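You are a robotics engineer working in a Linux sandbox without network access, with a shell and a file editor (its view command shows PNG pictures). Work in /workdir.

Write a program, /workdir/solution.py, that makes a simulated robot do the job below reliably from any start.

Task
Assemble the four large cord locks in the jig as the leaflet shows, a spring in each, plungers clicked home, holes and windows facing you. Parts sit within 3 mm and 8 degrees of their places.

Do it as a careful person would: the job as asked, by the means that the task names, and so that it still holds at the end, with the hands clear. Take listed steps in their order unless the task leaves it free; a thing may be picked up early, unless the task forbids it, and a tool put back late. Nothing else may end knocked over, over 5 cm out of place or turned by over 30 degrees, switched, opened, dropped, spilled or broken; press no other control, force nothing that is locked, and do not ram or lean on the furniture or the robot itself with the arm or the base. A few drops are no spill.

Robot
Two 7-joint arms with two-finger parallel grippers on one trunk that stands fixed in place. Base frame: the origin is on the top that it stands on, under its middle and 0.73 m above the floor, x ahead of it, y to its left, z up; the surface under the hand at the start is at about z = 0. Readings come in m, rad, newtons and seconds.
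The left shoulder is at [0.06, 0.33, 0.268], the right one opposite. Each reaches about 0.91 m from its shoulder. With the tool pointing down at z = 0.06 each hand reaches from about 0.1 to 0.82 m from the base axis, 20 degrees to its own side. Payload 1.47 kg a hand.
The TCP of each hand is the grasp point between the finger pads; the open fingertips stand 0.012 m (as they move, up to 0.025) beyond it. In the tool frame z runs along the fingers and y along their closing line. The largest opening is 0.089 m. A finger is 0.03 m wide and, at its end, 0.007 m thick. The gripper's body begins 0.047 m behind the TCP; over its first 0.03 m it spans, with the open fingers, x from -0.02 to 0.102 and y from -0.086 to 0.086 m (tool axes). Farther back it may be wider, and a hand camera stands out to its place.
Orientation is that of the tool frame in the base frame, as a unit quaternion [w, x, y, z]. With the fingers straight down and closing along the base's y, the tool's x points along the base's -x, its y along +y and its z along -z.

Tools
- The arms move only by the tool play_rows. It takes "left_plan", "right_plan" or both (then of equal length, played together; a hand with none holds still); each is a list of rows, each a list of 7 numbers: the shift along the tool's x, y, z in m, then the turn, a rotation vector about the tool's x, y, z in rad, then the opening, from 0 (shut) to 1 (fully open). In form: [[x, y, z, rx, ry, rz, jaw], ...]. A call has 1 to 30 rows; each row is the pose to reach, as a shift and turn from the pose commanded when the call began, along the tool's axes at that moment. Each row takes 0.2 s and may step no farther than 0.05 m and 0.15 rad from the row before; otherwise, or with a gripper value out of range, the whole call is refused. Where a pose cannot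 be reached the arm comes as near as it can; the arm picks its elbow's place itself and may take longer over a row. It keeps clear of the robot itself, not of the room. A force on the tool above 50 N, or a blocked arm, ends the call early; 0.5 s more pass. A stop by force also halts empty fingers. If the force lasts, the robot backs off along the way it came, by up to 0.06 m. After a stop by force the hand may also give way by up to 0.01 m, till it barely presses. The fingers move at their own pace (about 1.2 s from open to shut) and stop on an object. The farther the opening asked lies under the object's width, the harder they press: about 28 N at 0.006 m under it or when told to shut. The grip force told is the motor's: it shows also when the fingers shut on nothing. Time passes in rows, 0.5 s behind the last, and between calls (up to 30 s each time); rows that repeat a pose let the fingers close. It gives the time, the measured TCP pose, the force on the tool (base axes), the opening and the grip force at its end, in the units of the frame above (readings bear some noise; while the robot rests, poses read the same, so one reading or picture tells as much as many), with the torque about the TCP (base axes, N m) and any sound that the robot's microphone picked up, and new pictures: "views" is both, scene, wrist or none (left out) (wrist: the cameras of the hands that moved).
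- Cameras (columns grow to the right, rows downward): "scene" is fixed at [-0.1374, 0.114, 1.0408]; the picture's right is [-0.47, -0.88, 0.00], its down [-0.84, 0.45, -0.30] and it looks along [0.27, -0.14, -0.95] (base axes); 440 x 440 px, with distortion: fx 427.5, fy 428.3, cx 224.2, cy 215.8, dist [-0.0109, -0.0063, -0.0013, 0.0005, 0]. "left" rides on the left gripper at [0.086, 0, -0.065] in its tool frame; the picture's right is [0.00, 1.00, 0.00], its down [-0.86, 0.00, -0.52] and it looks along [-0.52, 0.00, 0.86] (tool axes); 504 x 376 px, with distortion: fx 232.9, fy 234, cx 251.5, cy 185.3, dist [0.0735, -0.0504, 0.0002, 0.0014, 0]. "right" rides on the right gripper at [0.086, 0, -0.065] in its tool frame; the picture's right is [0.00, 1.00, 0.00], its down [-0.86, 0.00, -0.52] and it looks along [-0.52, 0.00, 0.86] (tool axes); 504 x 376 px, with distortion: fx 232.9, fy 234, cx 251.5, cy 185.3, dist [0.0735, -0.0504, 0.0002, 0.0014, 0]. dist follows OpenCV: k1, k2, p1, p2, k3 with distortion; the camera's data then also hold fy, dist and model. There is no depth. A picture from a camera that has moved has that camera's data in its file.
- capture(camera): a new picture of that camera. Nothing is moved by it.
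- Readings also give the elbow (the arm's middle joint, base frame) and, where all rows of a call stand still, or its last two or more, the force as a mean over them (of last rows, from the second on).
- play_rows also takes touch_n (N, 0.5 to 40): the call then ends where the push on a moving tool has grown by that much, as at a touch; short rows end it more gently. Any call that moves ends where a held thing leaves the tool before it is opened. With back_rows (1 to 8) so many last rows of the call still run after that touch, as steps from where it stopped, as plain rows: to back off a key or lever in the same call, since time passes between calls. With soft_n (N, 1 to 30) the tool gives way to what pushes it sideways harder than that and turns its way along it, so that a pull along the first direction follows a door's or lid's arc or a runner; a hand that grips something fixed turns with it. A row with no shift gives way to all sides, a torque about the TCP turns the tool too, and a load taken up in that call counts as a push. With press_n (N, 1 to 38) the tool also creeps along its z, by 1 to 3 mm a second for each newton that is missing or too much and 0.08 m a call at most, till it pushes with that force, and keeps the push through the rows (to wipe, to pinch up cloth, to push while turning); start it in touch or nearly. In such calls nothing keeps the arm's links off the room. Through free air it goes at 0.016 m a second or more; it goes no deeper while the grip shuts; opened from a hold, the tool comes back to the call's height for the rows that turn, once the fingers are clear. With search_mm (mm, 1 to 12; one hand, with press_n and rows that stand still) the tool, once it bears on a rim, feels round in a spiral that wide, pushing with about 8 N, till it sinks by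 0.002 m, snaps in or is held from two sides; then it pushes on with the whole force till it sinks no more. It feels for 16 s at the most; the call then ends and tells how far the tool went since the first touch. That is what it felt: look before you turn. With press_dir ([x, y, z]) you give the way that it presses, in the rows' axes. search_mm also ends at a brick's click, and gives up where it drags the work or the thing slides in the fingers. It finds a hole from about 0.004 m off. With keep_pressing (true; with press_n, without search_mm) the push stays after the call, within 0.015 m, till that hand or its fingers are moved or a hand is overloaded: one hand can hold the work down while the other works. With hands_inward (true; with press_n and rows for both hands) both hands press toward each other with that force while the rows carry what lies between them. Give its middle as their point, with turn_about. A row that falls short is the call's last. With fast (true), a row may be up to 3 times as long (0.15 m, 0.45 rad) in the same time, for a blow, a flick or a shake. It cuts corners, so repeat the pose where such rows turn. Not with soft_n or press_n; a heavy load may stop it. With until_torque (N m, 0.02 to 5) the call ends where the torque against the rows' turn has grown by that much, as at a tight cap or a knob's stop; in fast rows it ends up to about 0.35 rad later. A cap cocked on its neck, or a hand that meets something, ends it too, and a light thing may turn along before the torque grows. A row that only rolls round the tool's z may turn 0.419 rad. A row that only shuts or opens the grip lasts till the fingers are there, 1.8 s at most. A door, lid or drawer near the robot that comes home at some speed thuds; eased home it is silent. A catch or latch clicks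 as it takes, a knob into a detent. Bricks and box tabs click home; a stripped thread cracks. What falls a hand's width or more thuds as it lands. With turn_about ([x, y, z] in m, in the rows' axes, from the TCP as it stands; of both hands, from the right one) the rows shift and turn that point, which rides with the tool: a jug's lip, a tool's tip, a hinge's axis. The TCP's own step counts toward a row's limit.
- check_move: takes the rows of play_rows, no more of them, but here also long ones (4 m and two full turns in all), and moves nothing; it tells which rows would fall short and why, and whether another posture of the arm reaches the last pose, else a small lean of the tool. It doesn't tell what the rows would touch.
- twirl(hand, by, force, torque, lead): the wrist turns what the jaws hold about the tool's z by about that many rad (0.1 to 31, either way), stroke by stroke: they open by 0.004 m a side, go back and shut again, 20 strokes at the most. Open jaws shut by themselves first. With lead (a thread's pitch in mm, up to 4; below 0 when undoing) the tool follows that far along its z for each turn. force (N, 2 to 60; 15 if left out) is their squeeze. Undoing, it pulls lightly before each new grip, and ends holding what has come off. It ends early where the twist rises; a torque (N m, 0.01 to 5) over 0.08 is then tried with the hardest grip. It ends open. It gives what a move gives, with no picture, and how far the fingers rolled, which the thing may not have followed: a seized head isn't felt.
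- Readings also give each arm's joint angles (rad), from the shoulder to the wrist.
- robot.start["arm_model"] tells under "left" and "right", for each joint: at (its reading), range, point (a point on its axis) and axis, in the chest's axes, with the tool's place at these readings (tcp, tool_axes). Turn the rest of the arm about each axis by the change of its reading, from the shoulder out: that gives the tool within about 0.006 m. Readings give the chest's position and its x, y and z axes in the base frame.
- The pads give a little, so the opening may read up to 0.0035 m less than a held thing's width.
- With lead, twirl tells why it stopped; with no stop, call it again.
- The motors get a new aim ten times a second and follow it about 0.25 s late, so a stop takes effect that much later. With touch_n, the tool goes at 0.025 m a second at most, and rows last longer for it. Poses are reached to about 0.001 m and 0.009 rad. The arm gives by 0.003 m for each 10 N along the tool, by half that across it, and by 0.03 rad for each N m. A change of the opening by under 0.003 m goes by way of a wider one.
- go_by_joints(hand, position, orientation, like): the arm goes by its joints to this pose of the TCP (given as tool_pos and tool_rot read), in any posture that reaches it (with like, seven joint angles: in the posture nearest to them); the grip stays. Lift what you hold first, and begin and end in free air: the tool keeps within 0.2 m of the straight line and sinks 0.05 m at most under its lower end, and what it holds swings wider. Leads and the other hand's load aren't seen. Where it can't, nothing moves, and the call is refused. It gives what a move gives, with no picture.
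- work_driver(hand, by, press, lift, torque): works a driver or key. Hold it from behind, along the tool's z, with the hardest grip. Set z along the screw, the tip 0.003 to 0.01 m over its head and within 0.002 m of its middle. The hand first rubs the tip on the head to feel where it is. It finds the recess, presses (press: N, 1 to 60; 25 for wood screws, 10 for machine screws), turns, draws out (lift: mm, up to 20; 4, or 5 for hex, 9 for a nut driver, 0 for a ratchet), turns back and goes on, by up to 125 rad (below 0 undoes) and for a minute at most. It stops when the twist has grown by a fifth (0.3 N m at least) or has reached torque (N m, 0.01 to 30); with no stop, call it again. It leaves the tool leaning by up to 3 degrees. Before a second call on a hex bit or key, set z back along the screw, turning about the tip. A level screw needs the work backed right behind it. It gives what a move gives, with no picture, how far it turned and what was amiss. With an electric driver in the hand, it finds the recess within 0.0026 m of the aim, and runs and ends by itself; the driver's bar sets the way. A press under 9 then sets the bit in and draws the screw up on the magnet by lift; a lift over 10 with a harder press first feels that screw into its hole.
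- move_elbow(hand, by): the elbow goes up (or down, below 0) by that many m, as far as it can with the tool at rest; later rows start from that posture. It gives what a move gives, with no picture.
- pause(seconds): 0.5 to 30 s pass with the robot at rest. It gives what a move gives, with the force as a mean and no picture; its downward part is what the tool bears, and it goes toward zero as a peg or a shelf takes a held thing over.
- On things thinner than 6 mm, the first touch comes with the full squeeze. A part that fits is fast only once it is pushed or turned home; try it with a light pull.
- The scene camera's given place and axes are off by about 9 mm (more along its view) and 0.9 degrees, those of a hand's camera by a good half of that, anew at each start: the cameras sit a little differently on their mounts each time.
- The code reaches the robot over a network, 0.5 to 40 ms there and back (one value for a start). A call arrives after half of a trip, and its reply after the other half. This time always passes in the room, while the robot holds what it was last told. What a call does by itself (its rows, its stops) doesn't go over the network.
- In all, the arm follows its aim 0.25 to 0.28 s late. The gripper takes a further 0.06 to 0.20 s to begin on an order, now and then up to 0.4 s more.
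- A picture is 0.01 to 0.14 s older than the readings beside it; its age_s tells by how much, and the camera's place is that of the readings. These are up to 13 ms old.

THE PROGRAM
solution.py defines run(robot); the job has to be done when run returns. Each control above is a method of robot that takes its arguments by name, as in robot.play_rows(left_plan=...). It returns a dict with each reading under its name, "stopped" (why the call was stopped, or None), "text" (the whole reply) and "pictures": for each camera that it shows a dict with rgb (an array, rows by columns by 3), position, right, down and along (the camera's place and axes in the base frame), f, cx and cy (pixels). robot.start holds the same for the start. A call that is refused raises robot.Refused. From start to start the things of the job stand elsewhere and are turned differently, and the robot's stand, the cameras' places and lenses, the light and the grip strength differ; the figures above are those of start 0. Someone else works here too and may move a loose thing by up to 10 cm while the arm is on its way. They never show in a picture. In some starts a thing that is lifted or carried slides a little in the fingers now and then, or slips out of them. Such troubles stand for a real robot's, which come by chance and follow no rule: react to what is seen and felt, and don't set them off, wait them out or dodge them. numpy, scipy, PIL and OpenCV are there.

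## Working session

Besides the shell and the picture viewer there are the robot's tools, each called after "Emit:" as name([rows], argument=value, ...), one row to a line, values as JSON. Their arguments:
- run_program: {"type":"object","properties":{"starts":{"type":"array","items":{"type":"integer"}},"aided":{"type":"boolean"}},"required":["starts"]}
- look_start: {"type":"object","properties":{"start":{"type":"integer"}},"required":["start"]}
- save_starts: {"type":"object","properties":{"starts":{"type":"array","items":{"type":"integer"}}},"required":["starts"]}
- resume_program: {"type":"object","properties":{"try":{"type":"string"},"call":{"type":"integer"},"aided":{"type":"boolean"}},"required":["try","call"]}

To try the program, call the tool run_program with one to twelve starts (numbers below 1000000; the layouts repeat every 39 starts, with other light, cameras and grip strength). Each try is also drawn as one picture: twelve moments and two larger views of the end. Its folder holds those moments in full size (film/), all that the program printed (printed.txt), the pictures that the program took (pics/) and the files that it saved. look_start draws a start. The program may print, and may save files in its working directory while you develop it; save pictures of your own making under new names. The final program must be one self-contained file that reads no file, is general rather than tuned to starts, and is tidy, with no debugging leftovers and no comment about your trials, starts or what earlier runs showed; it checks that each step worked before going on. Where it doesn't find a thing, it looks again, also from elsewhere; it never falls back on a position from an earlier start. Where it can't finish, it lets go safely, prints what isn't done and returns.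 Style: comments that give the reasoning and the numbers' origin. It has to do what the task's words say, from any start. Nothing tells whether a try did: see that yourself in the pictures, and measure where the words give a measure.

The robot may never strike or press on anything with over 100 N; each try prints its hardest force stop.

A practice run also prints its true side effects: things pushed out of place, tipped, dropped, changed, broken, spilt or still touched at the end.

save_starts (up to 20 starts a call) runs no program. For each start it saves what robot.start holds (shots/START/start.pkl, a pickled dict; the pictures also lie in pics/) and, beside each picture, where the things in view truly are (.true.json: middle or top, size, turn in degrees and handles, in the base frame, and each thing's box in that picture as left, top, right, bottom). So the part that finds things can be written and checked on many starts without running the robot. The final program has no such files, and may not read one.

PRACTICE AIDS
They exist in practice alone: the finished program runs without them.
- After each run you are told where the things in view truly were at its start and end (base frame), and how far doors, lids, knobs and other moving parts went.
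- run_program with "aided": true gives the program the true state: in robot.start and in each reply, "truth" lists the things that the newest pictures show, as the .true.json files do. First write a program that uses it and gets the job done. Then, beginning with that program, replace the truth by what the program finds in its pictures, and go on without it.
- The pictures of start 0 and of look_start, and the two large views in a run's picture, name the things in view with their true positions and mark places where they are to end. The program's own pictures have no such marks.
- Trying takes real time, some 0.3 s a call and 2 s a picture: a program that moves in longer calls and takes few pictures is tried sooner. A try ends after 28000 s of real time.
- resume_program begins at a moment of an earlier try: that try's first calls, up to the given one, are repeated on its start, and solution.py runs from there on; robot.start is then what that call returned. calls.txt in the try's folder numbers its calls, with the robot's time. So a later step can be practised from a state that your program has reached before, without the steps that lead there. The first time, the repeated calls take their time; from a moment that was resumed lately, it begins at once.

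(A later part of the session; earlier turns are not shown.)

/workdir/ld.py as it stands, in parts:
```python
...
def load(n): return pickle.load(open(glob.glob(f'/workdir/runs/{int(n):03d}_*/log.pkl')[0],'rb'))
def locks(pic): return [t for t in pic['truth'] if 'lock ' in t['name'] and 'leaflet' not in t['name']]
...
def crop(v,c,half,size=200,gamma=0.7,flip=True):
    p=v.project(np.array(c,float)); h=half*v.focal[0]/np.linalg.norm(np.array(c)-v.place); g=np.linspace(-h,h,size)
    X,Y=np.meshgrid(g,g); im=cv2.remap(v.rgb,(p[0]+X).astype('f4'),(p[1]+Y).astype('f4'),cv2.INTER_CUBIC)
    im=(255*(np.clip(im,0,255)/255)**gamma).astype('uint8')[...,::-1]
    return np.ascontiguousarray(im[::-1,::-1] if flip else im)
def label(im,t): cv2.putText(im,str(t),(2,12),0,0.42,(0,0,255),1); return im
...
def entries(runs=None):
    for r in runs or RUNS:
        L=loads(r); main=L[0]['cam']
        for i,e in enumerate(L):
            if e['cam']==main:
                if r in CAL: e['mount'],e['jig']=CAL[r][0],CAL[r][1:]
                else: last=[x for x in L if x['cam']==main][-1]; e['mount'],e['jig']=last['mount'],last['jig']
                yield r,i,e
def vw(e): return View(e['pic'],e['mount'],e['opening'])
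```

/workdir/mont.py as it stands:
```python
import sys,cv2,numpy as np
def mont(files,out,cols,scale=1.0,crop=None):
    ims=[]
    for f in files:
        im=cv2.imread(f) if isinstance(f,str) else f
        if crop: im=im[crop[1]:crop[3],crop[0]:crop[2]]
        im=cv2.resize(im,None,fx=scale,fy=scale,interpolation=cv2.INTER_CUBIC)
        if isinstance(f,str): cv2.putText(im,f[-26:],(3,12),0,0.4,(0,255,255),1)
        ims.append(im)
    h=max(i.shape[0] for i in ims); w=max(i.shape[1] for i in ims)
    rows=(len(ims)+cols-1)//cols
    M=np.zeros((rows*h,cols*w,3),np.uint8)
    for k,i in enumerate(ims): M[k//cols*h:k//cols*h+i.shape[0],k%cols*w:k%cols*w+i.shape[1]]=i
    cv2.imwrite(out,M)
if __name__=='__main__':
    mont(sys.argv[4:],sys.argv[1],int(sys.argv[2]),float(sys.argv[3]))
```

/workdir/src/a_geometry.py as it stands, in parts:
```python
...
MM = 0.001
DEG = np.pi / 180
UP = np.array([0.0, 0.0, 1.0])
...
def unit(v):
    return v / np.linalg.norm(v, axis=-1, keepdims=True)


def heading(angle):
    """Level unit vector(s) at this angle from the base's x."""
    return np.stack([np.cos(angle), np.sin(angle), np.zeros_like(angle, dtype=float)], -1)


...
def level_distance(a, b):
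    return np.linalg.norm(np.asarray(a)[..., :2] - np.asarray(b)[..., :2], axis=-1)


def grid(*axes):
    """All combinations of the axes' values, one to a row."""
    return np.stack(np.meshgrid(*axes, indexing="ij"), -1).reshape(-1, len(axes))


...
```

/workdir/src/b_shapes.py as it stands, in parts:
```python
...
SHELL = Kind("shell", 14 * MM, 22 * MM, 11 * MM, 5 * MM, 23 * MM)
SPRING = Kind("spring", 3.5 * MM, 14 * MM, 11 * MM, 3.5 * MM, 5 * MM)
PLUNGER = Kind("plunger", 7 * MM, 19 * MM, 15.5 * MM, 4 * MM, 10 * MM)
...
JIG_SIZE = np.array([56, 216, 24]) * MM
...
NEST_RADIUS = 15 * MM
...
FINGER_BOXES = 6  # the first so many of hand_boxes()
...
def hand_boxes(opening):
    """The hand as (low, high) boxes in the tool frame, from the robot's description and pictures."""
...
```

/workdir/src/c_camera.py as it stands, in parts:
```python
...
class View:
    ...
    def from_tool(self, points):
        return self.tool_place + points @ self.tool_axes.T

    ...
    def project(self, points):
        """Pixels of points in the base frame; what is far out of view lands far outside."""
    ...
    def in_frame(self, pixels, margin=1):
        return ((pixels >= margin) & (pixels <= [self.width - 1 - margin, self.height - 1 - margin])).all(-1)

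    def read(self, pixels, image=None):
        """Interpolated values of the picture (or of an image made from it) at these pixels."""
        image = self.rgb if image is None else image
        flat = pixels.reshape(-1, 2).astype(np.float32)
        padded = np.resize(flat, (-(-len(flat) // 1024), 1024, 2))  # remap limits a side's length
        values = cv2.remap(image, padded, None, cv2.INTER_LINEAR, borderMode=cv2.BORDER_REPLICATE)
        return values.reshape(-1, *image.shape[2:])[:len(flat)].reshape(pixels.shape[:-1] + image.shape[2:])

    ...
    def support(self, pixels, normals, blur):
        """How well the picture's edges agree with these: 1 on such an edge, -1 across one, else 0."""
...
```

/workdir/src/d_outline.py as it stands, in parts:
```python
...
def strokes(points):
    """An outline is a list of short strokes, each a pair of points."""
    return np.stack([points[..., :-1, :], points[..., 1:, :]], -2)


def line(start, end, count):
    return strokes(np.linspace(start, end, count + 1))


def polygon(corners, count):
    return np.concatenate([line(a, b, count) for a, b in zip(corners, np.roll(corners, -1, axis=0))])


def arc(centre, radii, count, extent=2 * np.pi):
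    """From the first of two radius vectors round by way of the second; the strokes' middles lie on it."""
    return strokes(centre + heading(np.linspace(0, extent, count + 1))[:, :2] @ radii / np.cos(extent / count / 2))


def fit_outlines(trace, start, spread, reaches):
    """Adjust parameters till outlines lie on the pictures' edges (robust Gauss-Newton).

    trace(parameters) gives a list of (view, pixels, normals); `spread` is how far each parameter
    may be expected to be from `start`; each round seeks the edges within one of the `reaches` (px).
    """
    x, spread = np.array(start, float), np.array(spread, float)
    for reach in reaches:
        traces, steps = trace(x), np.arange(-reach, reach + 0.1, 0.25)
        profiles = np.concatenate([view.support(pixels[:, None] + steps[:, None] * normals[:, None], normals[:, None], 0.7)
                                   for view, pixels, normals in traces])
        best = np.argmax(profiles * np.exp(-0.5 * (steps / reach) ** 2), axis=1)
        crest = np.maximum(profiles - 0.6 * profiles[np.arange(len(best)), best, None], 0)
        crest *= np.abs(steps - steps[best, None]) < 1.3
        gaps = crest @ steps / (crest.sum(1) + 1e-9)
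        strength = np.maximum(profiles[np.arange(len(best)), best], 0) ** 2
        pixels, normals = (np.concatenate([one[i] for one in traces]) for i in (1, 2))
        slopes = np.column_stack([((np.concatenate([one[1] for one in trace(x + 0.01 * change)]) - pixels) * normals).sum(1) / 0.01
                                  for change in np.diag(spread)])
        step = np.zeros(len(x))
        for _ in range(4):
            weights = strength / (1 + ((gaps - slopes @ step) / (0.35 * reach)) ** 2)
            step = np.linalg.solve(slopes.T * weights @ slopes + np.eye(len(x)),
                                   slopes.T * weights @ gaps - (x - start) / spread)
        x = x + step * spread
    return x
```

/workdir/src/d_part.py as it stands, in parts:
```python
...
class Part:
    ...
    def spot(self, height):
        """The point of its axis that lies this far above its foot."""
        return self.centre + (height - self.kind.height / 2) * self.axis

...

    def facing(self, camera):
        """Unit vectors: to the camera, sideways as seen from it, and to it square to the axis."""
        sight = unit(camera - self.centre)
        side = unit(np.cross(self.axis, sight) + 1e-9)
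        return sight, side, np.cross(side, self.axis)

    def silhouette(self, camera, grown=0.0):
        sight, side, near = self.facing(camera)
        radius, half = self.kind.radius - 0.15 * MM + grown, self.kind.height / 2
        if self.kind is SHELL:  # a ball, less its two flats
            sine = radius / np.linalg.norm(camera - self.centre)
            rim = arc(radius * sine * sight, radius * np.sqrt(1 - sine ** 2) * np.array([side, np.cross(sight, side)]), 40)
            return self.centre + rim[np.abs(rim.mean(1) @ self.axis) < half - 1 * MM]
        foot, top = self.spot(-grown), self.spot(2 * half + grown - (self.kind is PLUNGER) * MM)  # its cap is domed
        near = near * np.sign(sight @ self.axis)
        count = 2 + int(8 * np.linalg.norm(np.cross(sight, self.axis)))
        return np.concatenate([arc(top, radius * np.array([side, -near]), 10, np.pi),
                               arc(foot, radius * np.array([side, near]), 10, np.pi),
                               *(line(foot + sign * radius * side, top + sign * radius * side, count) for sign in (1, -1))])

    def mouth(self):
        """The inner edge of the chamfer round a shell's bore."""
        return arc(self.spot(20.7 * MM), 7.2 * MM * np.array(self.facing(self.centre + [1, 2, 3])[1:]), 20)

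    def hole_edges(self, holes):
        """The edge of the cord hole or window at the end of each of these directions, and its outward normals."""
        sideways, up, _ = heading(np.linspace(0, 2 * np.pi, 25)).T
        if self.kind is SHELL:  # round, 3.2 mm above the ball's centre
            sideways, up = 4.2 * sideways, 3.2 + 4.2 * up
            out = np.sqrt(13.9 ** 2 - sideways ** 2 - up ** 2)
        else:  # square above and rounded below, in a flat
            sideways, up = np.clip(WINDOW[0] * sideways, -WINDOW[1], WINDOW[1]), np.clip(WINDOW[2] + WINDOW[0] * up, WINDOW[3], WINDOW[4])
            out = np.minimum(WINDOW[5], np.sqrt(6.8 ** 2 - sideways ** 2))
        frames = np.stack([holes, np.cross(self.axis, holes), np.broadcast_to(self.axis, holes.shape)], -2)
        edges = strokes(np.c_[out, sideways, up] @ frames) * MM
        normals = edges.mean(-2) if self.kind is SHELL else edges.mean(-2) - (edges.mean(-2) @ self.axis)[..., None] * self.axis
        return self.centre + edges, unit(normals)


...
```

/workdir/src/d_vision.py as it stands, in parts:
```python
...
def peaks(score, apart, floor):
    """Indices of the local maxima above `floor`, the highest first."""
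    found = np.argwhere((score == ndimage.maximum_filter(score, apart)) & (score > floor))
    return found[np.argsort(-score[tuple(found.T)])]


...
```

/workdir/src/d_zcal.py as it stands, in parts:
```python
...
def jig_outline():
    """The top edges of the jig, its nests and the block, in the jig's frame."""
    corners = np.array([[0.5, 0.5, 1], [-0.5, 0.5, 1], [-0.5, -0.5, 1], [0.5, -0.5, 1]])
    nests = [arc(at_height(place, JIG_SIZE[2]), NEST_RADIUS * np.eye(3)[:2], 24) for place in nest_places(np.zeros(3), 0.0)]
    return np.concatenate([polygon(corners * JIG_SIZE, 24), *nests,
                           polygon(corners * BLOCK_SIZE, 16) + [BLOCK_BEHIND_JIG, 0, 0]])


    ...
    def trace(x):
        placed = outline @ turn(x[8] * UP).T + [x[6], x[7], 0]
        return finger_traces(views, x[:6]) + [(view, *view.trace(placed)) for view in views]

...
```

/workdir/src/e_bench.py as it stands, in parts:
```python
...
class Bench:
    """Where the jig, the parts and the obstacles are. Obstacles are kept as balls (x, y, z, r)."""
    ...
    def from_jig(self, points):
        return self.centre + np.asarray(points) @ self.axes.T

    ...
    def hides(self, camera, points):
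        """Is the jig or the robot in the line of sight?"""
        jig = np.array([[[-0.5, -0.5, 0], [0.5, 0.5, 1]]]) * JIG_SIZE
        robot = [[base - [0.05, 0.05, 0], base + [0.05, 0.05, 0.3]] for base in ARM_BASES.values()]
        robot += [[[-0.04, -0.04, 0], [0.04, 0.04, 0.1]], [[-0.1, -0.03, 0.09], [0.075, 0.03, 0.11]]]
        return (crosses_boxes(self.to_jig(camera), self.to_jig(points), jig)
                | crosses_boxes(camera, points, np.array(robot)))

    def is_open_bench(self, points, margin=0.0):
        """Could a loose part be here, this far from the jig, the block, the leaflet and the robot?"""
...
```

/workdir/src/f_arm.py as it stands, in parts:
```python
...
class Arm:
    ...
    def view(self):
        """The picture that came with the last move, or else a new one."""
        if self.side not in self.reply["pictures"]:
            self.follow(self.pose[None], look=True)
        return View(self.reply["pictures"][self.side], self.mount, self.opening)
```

```bash
cd /workdir && python - <<'EOF'
s=open('src/d_outline.py').read()
a=s.index('def line('); b=s.index('def fit_outlines')
s=s[:a]+'''def line(start, end, count):
    return strokes(np.linspace(start, end, count + 1, axis=-2))


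def polygon(corners, count):
    return np.concatenate([line(a, b, count) for a, b in zip(corners, np.roll(corners, -1, axis=0))])


def arc(centre, first, second, count, extent=2 * np.pi):
    """From the first radius vector round by way of the second; the strokes' middles lie on the circle."""
    cos, sin = heading(np.linspace(0, extent, count + 1)).T[:2, :, None] / np.cos(extent / count / 2)
    return strokes(centre[..., None, :] + cos * first[..., None, :] + sin * second[..., None, :])


'''+s[b:]
open('src/d_outline.py','w').write(s)
s=open('src/d_zcal.py').read().replace("NEST_RADIUS * np.eye(3)[:2], 24)","*NEST_RADIUS * np.eye(3)[:2], 24)")
open('src/d_zcal.py','w').write(s)
s=open('src/d_part.py').read()
a=s.index('    def facing('); b=s.index('    def hole_edges')
s=s[:a]+'''    def silhouette(self, camera, grown=0.0):
        """Its outline as seen from `camera`. The centre may be an array of many."""
        sight = unit(camera - self.centre)
        side = unit(np.cross(self.axis, sight) + 1e-9)
        radius, half = self.kind.radius - 0.15 * MM + grown, self.kind.height / 2
        if self.kind is SHELL:  # a ball with two flats
            sine = radius / np.linalg.norm(camera - self.centre, axis=-1, keepdims=True)
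            rim = arc(sine * sight, side, np.cross(sight, side), 32)
            rise = unit(rim) @ self.axis[:, None]
            kept = np.clip(rise, -half / radius, half / radius)
            ball = kept * self.axis + np.sqrt(1 - kept ** 2) * unit(unit(rim) - rise * self.axis)
            return self.centre[..., None, None, :] + radius * ball
        foot, top = self.spot(-grown), self.spot(2 * half + grown - (self.kind is PLUNGER) * MM)  # its cap is domed
        side, near = radius * side, radius * np.cross(side, self.axis) * np.sign(sight @ self.axis[:, None] + 1e-9)
        return np.concatenate([arc(top, side, -near, 8, np.pi), arc(foot, side, near, 8, np.pi),
                               line(foot + side, top + side, 6), line(foot - side, top - side, 6)], -3)

    def mouth(self):
        """The inner edge of the chamfer round a shell's bore."""
        side = unit(np.cross(self.axis, [1, 2, 3]))
        return arc(self.spot(20.7 * MM), 7.2 * MM * side, 7.2 * MM * np.cross(self.axis, side), 20)

'''+s[b:]
open('src/d_part.py','w').write(s)
EOF
cat > src/e_see.py <<'EOF'


# ---------------------------------------------------------------- seeing parts

def clear_pixels(view, bench):
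    """An image that is 0 where the fingers or the top of the jig would hide a loose part, else 1."""
    if "clear" not in view.fields:
        view.fields["clear"] = clear = np.ones((view.height, view.width), np.float32)
        solids = [view.from_tool(grid(*box.T)) for box in hand_boxes(view.opening)[:FINGER_BOXES]]
        slices = np.linspace(-0.5, 0.5, 9)  # the lens bends long edges
        solids += [bench.from_jig(grid([-0.5, 0.5], pair, [1]) * JIG_SIZE) for pair in zip(slices, slices[1:])]
        for corners in solids:
            if ((corners - view.place) @ view.axes[:, 2] > 0.01).all():
                cv2.fillConvexPoly(clear, cv2.convexHull(view.project(corners).round().astype(np.int32)), 0)
        clear[:2] = clear[-2:] = clear[:, :2] = clear[:, -2:] = 0
        clear[:] = cv2.erode(clear, np.ones((3, 3)))
    return view.fields["clear"]


def unevenness(view, size):
    """How much each pixel differs from the ground round it, which is the median over `size` pixels."""
    if ("uneven", size) not in view.fields:
        ground = np.log(cv2.medianBlur(view.rgb.astype(np.uint8), size).astype(np.float32) + 10)
        difference = np.abs(cv2.GaussianBlur(view.logs, (0, 0), 0.5) - ground).mean(-1)
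        view.fields["uneven", size] = np.sqrt(cv2.GaussianBlur(difference, (0, 0), 0.7))
    return view.fields["uneven", size]


def fits(view, clear, parts):
    """How well a part at each of `parts.centre` explains the picture: 0 is not at all, 1 is perfectly."""
    def mean(values, pixels):
        shown = view.read(pixels, clear)
        lengths = np.linalg.norm(pixels - np.roll(pixels, 1, axis=1), axis=-1)
        return (values * shown).sum(1) / np.maximum(shown.sum(1), 0.7 * shown.shape[1]), shown.mean(1)

    if parts.kind is not SPRING:
        pixels, normals = view.trace(parts.silhouette(view.place))
        return mean(view.support(pixels, normals, 1.4), pixels)[0]
    # A spring has no clean edge: it is a busy patch on plain ground. A median over three widths wipes it out.
    pixel = np.linalg.norm(view.place - parts.centre, axis=1) / view.focal[0]
    sizes = 2 * np.round(2 ** (np.ceil(2 * np.log2(3 * SPRING.radius / pixel)) / 2)).astype(int) + 1
    scores = np.zeros(len(sizes))
    for size in np.unique(sizes):
        some, levels = replace(parts, centre=parts.centre[sizes == size]), []
        for grown in (-0.7 * MM, -2.3 * MM, 0.7 * MM + 1.5 * 6 * SPRING.radius / size):
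            pixels = view.project(some.silhouette(view.place, grown).mean(-2))
            shown = view.read(pixels, clear)
            levels.append((view.read(pixels, unevenness(view, size)) * shown).sum(1) / (shown.sum(1) + 1e-9))
        inside = 0.7 * levels[0] + 0.3 * levels[1]
        scores[sizes == size] = 1.6 * (inside - levels[2]) / (inside + 0.05) * (shown.mean(1) > 0.55)
    return scores


def rests(kind):
    """The ways in which a part can rest: its axis, either way round, and the height of its centre."""
    lying = [] if kind is SHELL else [(heading(yaw), kind.radius) for yaw in np.arange(0, 180, 30) * DEG]
    return [(UP, kind.height / 2), *lying]


def slide(view, clear, part, reach, step):
    """The part moved over the bench to where it fits best, and that fit."""
    span = np.arange(-reach, reach + step / 2, step)
    centres = part.centre + grid(span, span, [0.0])
    scores = fits(view, clear, replace(part, centre=centres))
    return scores.max(), replace(part, centre=centres[np.argmax(scores)])


def sightings(view, bench, floor=0.3):
    """All that looks like a part, as (score, part), the best first."""
    clear, step = clear_pixels(view, bench), 3 / view.focal[0]
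    across, down = np.arange(-1.05, 1.05, step), np.arange(-0.78, 0.78, step)
    rays = grid(across, down, [1.0]) @ view.axes.T
    # Only where the picture changes in every direction is there anything to see.
    corners = sum(cv2.cornerMinEigenVal(cv2.GaussianBlur(np.ascontiguousarray(view.logs[..., i]), (0, 0), 1), 7) for i in range(3))
    busy = view.read(view.project(view.place + rays), cv2.dilate(corners * clear, np.ones((15, 15)))) > BUSY
    found = []
    for kind in (SHELL, PLUNGER, SPRING):
        for axis, height in rests(kind):
            centres = view.place + rays * ((height - view.place[2]) / np.minimum(rays[:, 2], -1e-6))[:, None]
            tried = (busy | (kind is SHELL)) & (np.linalg.norm(centres - view.place, axis=1) < 0.32) & (unit(rays)[:, 2] < -0.3)
            tried[tried] = bench.is_open_bench(centres[tried]) & ~bench.hides(view.place, centres[tried])
            scores = np.zeros(len(rays))
            if tried.any():
                scores[tried] = fits(view, clear, Part(kind, None, centres[tried], axis))
            for index in peaks(scores.reshape(len(across), len(down)), 7, floor) @ [len(down), 1]:
                size = np.linalg.norm(centres[index] - view.place) * step
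                found.append(slide(view, clear, Part(kind, None, centres[index], axis), 0.8 * size, 0.27 * size))
    return sorted(found, key=lambda one: -one[0])


BUSY = 2e-5
EOF
cat > s6.py <<'EOF'
from ld import *
import time,multiprocessing as mp
cv2.setNumThreads(1)
def job(a):
    r,i,e=a; v=vw(e); b=Bench(*e['jig']); t=time.time(); S=sightings(v,b); return r,i,time.time()-t,[(s,p.kind.name,p.centre,p.axis) for s,p in S]
E=[(r,i,e) for r,i,e in entries() if not e['held'] and any(k in e['tag'] for k in('locate','somewhere','inspect'))][::int(sys.argv[1])]
with mp.Pool(2) as p: R=p.map(job,E)
pickle.dump(R,open('sight.pkl','wb')); print(len(R),np.mean([x[2] for x in R]),np.mean([len(x[3]) for x in R]))
EOF
export OMP_NUM_THREADS=1 OPENBLAS_NUM_THREADS=1; time python s6.py 4
```

```text
93 7.879610512846259 447.31182795698925
real	6m15.649s
user	11m41.089s
sys	0m18.043s
```

```bash
cd /workdir && cat > s7.py <<'EOF'
from ld import *
R=pickle.load(open('sight.pkl','rb')); E={(r,i):e for r,i,e in entries()}
K={'shell':SHELL,'spring':SPRING,'plunger':PLUNGER}
TP={k:[] for k in K}; FP=[]
for r,i,_,S in R:
    e=E[r,i]; v=vw(e); b=Bench(*e['jig']); T=[t for t in locks(e['pic']) if t['centre'][2]<0.016]; clear=clear_pixels(v,b)
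    for t in T:
        c=np.array(t['centre']); k=t['name'].split()[-1]; d=np.linalg.norm(c-v.place)
        if b.hides(v.place,c[None])[0] or not v.in_frame(v.project(c),15) or d>0.3 or v.place[2]-c[2]<0.32*d or v.read(v.project(c[None]),clear)[0]<1: continue
        def near(s,tol): return np.linalg.norm(np.cross(s[2]-v.place,unit(c-v.place)))<tol
        ok=[s[0] for s in S if s[1]==k and s[3][2]>0.9 and near(s,0.004)]
        ly=[s[0] for s in S if s[1]==k and s[3][2]<0.9 and near(s,0.006)]
        ot=[(s[0],s[1]) for s in S if s[1]!=k and near(s,K[k].radius+0.003)]
        TP[k].append((max(ok,default=0),max(ly,default=0),max(ot,default=(0,''))[0],d,r,i,c))
    kept=[]
    for s in S:
        if all(np.linalg.norm(np.cross(s[2]-v.place,unit(np.array(t['centre'])-v.place)))>K[t['name'].split()[-1]].radius+K[s[1]].radius+0.006 for t in locks(e['pic'])) and all(level_distance(s[2],q[2])>0.02 or q[1]!=s[1] for q in kept): kept.append(s); FP.append((s,r,i))
for k in K:
    A=np.array([x[:4] for x in TP[k]]); print(k,len(A),'true',np.percentile(A[:,0],[0,5,10,25,50,75]),'lying-true',np.percentile(A[:,1]-A[:,0],[50,90,100]),'other-true',np.percentile(A[:,2]-A[:,0],[50,90,100]))
    for up in(1,0): print('   FP up',up,[(f,sum(s[0]>f for s,r,i in FP if s[1]==k and (s[3][2]>.9)==up)) for f in(.3,.35,.4,.45,.5,.6)])
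I=[]
for k in K:
    for s,r,i in sorted([f for f in FP if f[0][1]==k],key=lambda f:-f[0][0])[:24]:
        I.append(label(crop(vw(E[r,i]),s[2],0.03,140,0.8),f"{k[:2]} {s[0]:.2f} {'U' if s[3][2]>.9 else 'L'} {r[-2:]} {i}"))
for k in K:
    for x in sorted(TP[k],key=lambda x:x[0])[:12]: I.append(label(crop(vw(E[x[4],x[5]]),x[6],0.03,140,0.8),f"T {x[0]:.2f} {x[3]*1000:.0f} {x[4][-2:]} {x[5]}"))
mont(I,'v/a.png',12)
EOF
python s7.py
```

```text
shell 33 true [0.     0.5085 0.5748 0.6109 0.6925 0.8316] lying-true [-0.6925 -0.5748  0.    ] other-true [0.0894 0.3723 0.6026]
   FP up 1 [(0.3, np.int64(154)), (0.35, np.int64(81)), (0.4, np.int64(23)), (0.45, np.int64(7)), (0.5, np.int64(5)), (0.6, np.int64(0))]
   FP up 0 [(0.3, 0), (0.35, 0), (0.4, 0), (0.45, 0), (0.5, 0), (0.6, 0)]
spring 48 true [0.     0.1316 0.5864 0.7279 0.853  0.9696] lying-true [-0.007   0.147   0.9801] other-true [-0.5416 -0.2396  0.3844]
   FP up 1 [(0.3, np.int64(995)), (0.35, np.int64(850)), (0.4, np.int64(683)), (0.45, np.int64(495)), (0.5, np.int64(321)), (0.6, np.int64(162))]
   FP up 0 [(0.3, np.int64(4962)), (0.35, np.int64(4140)), (0.4, np.int64(2916)), (0.45, np.int64(1948)), (0.5, np.int64(1318)), (0.6, np.int64(682))]
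plunger 67 true [0.     0.521  0.5709 0.6208 0.7046 0.7616] lying-true [-0.1114 -0.0041  0.5689] other-true [0.0684 0.2677 0.707 ]
   FP up 1 [(0.3, np.int64(291)), (0.35, np.int64(203)), (0.4, np.int64(94)), (0.45, np.int64(37)), (0.5, np.int64(12)), (0.6, np.int64(3))]
   FP up 0 [(0.3, np.int64(1350)), (0.35, np.int64(839)), (0.4, np.int64(355)), (0.45, np.int64(121)), (0.5, np.int64(33)), (0.6, np.int64(3))]
```

View /workdir/v/a.png

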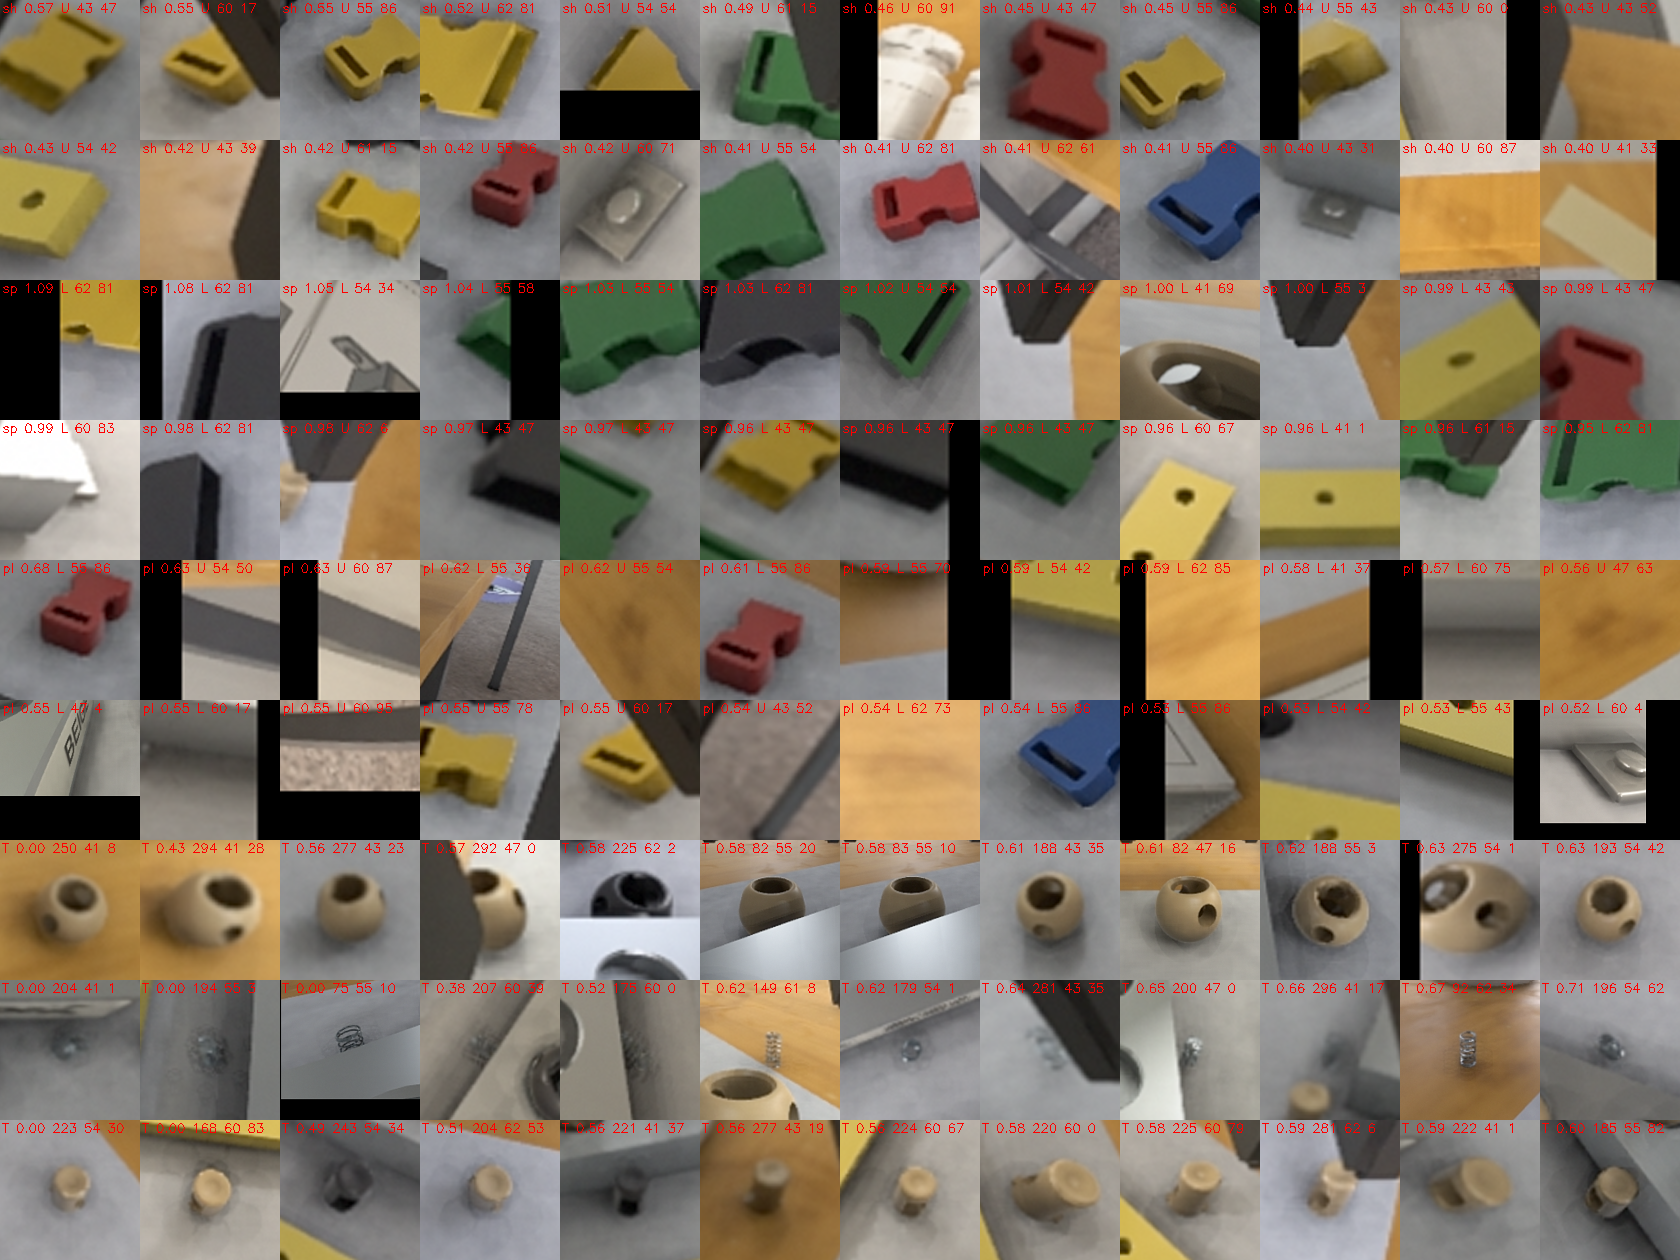

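```bash
cd /workdir && cat > s8.py <<'EOF'
from ld import *
import time
def oddness(view):
    columns, rows = np.meshgrid(np.arange(view.width, dtype=np.float32), np.arange(view.height, dtype=np.float32))
    rays = np.dstack([(columns - view.centre[0]) / view.focal[0], (rows - view.centre[1]) / view.focal[1], np.ones_like(rows)])
    scale = (view.focal[0] * np.maximum(-rays @ view.axes[2], 0.05) / (view.place[2] - 7 * MM)).astype(np.float32)  # pixels a metre
    sharp, soft = (cv2.GaussianBlur(view.logs, (0, 0), blur) for blur in (0.6, 1.5))
    odd = np.inf
    for right, down, _ in heading(np.arange(16) * np.pi / 8).tolist():
        odd = np.minimum(odd, sum(cv2.absdiff(sharp, cv2.remap(soft, columns + far * right * scale, rows + far * down * scale, cv2.INTER_NEAREST, borderMode=cv2.BORDER_REPLICATE))
                                  for far in DIST).sum(-1))
    return odd / 9
DIST=(0.012,0.018,0.024)
I=[]
E={(r[-2:],i):e for r,i,e in entries()}
for k in [('41',1),('55',3),('60',39),('60',0),('62',81),('54',42)]:
    v=vw(E[k]); t=time.time(); o=oddness(v); print(time.time()-t)
    I+=[v.rgb.astype('uint8')[...,::-1].copy(),cv2.cvtColor((255*np.clip(o/0.4,0,1)**0.6).astype('uint8'),cv2.COLOR_GRAY2BGR)]
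mont(I,'v/a.png',4)
EOF
python s8.py
```

```text
0.2186870574951172
0.19028902053833008
0.21333789825439453
0.1916964054107666
0.1876659393310547
0.18674898147583008
```

View /workdir/v/a.png

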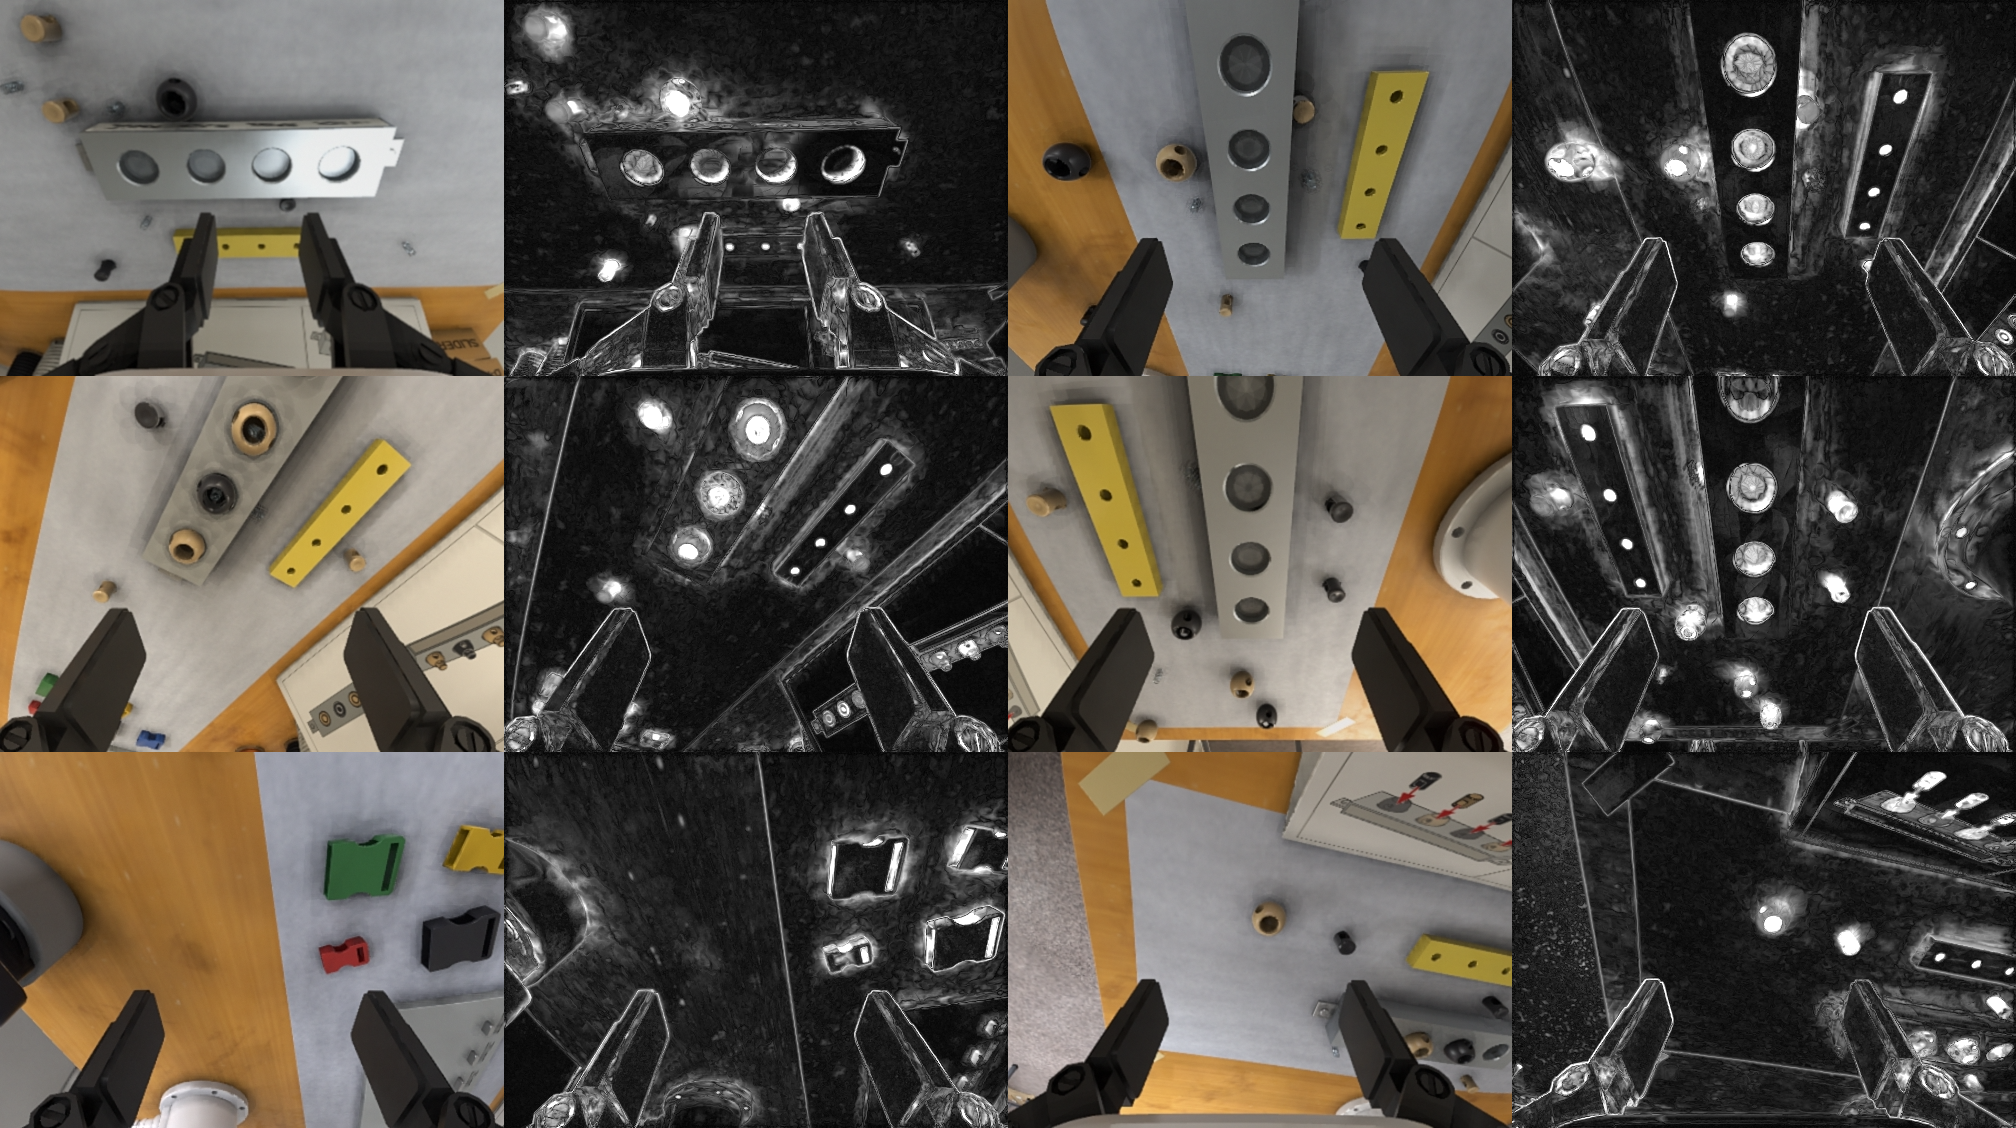

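```bash
cd /workdir && sed -i 's/^DIST=.*/DIST=(0.003,0.006,0.009)/; s/o\/0.4/cv2.GaussianBlur(o,(0,0),1.0)\/0.2/; s/for blur in (0.6, 1.5)/for blur in (0.6, 0.9)/; s/INTER_NEAREST/INTER_LINEAR/' s8.py && sed -i "s/for k in \[.*\]:/for k in [('41',1),('55',3),('60',39),('60',0),('41',48),('43',29)]:/" s8.py && python s8.py >/dev/null
```

```text
(no output)
```

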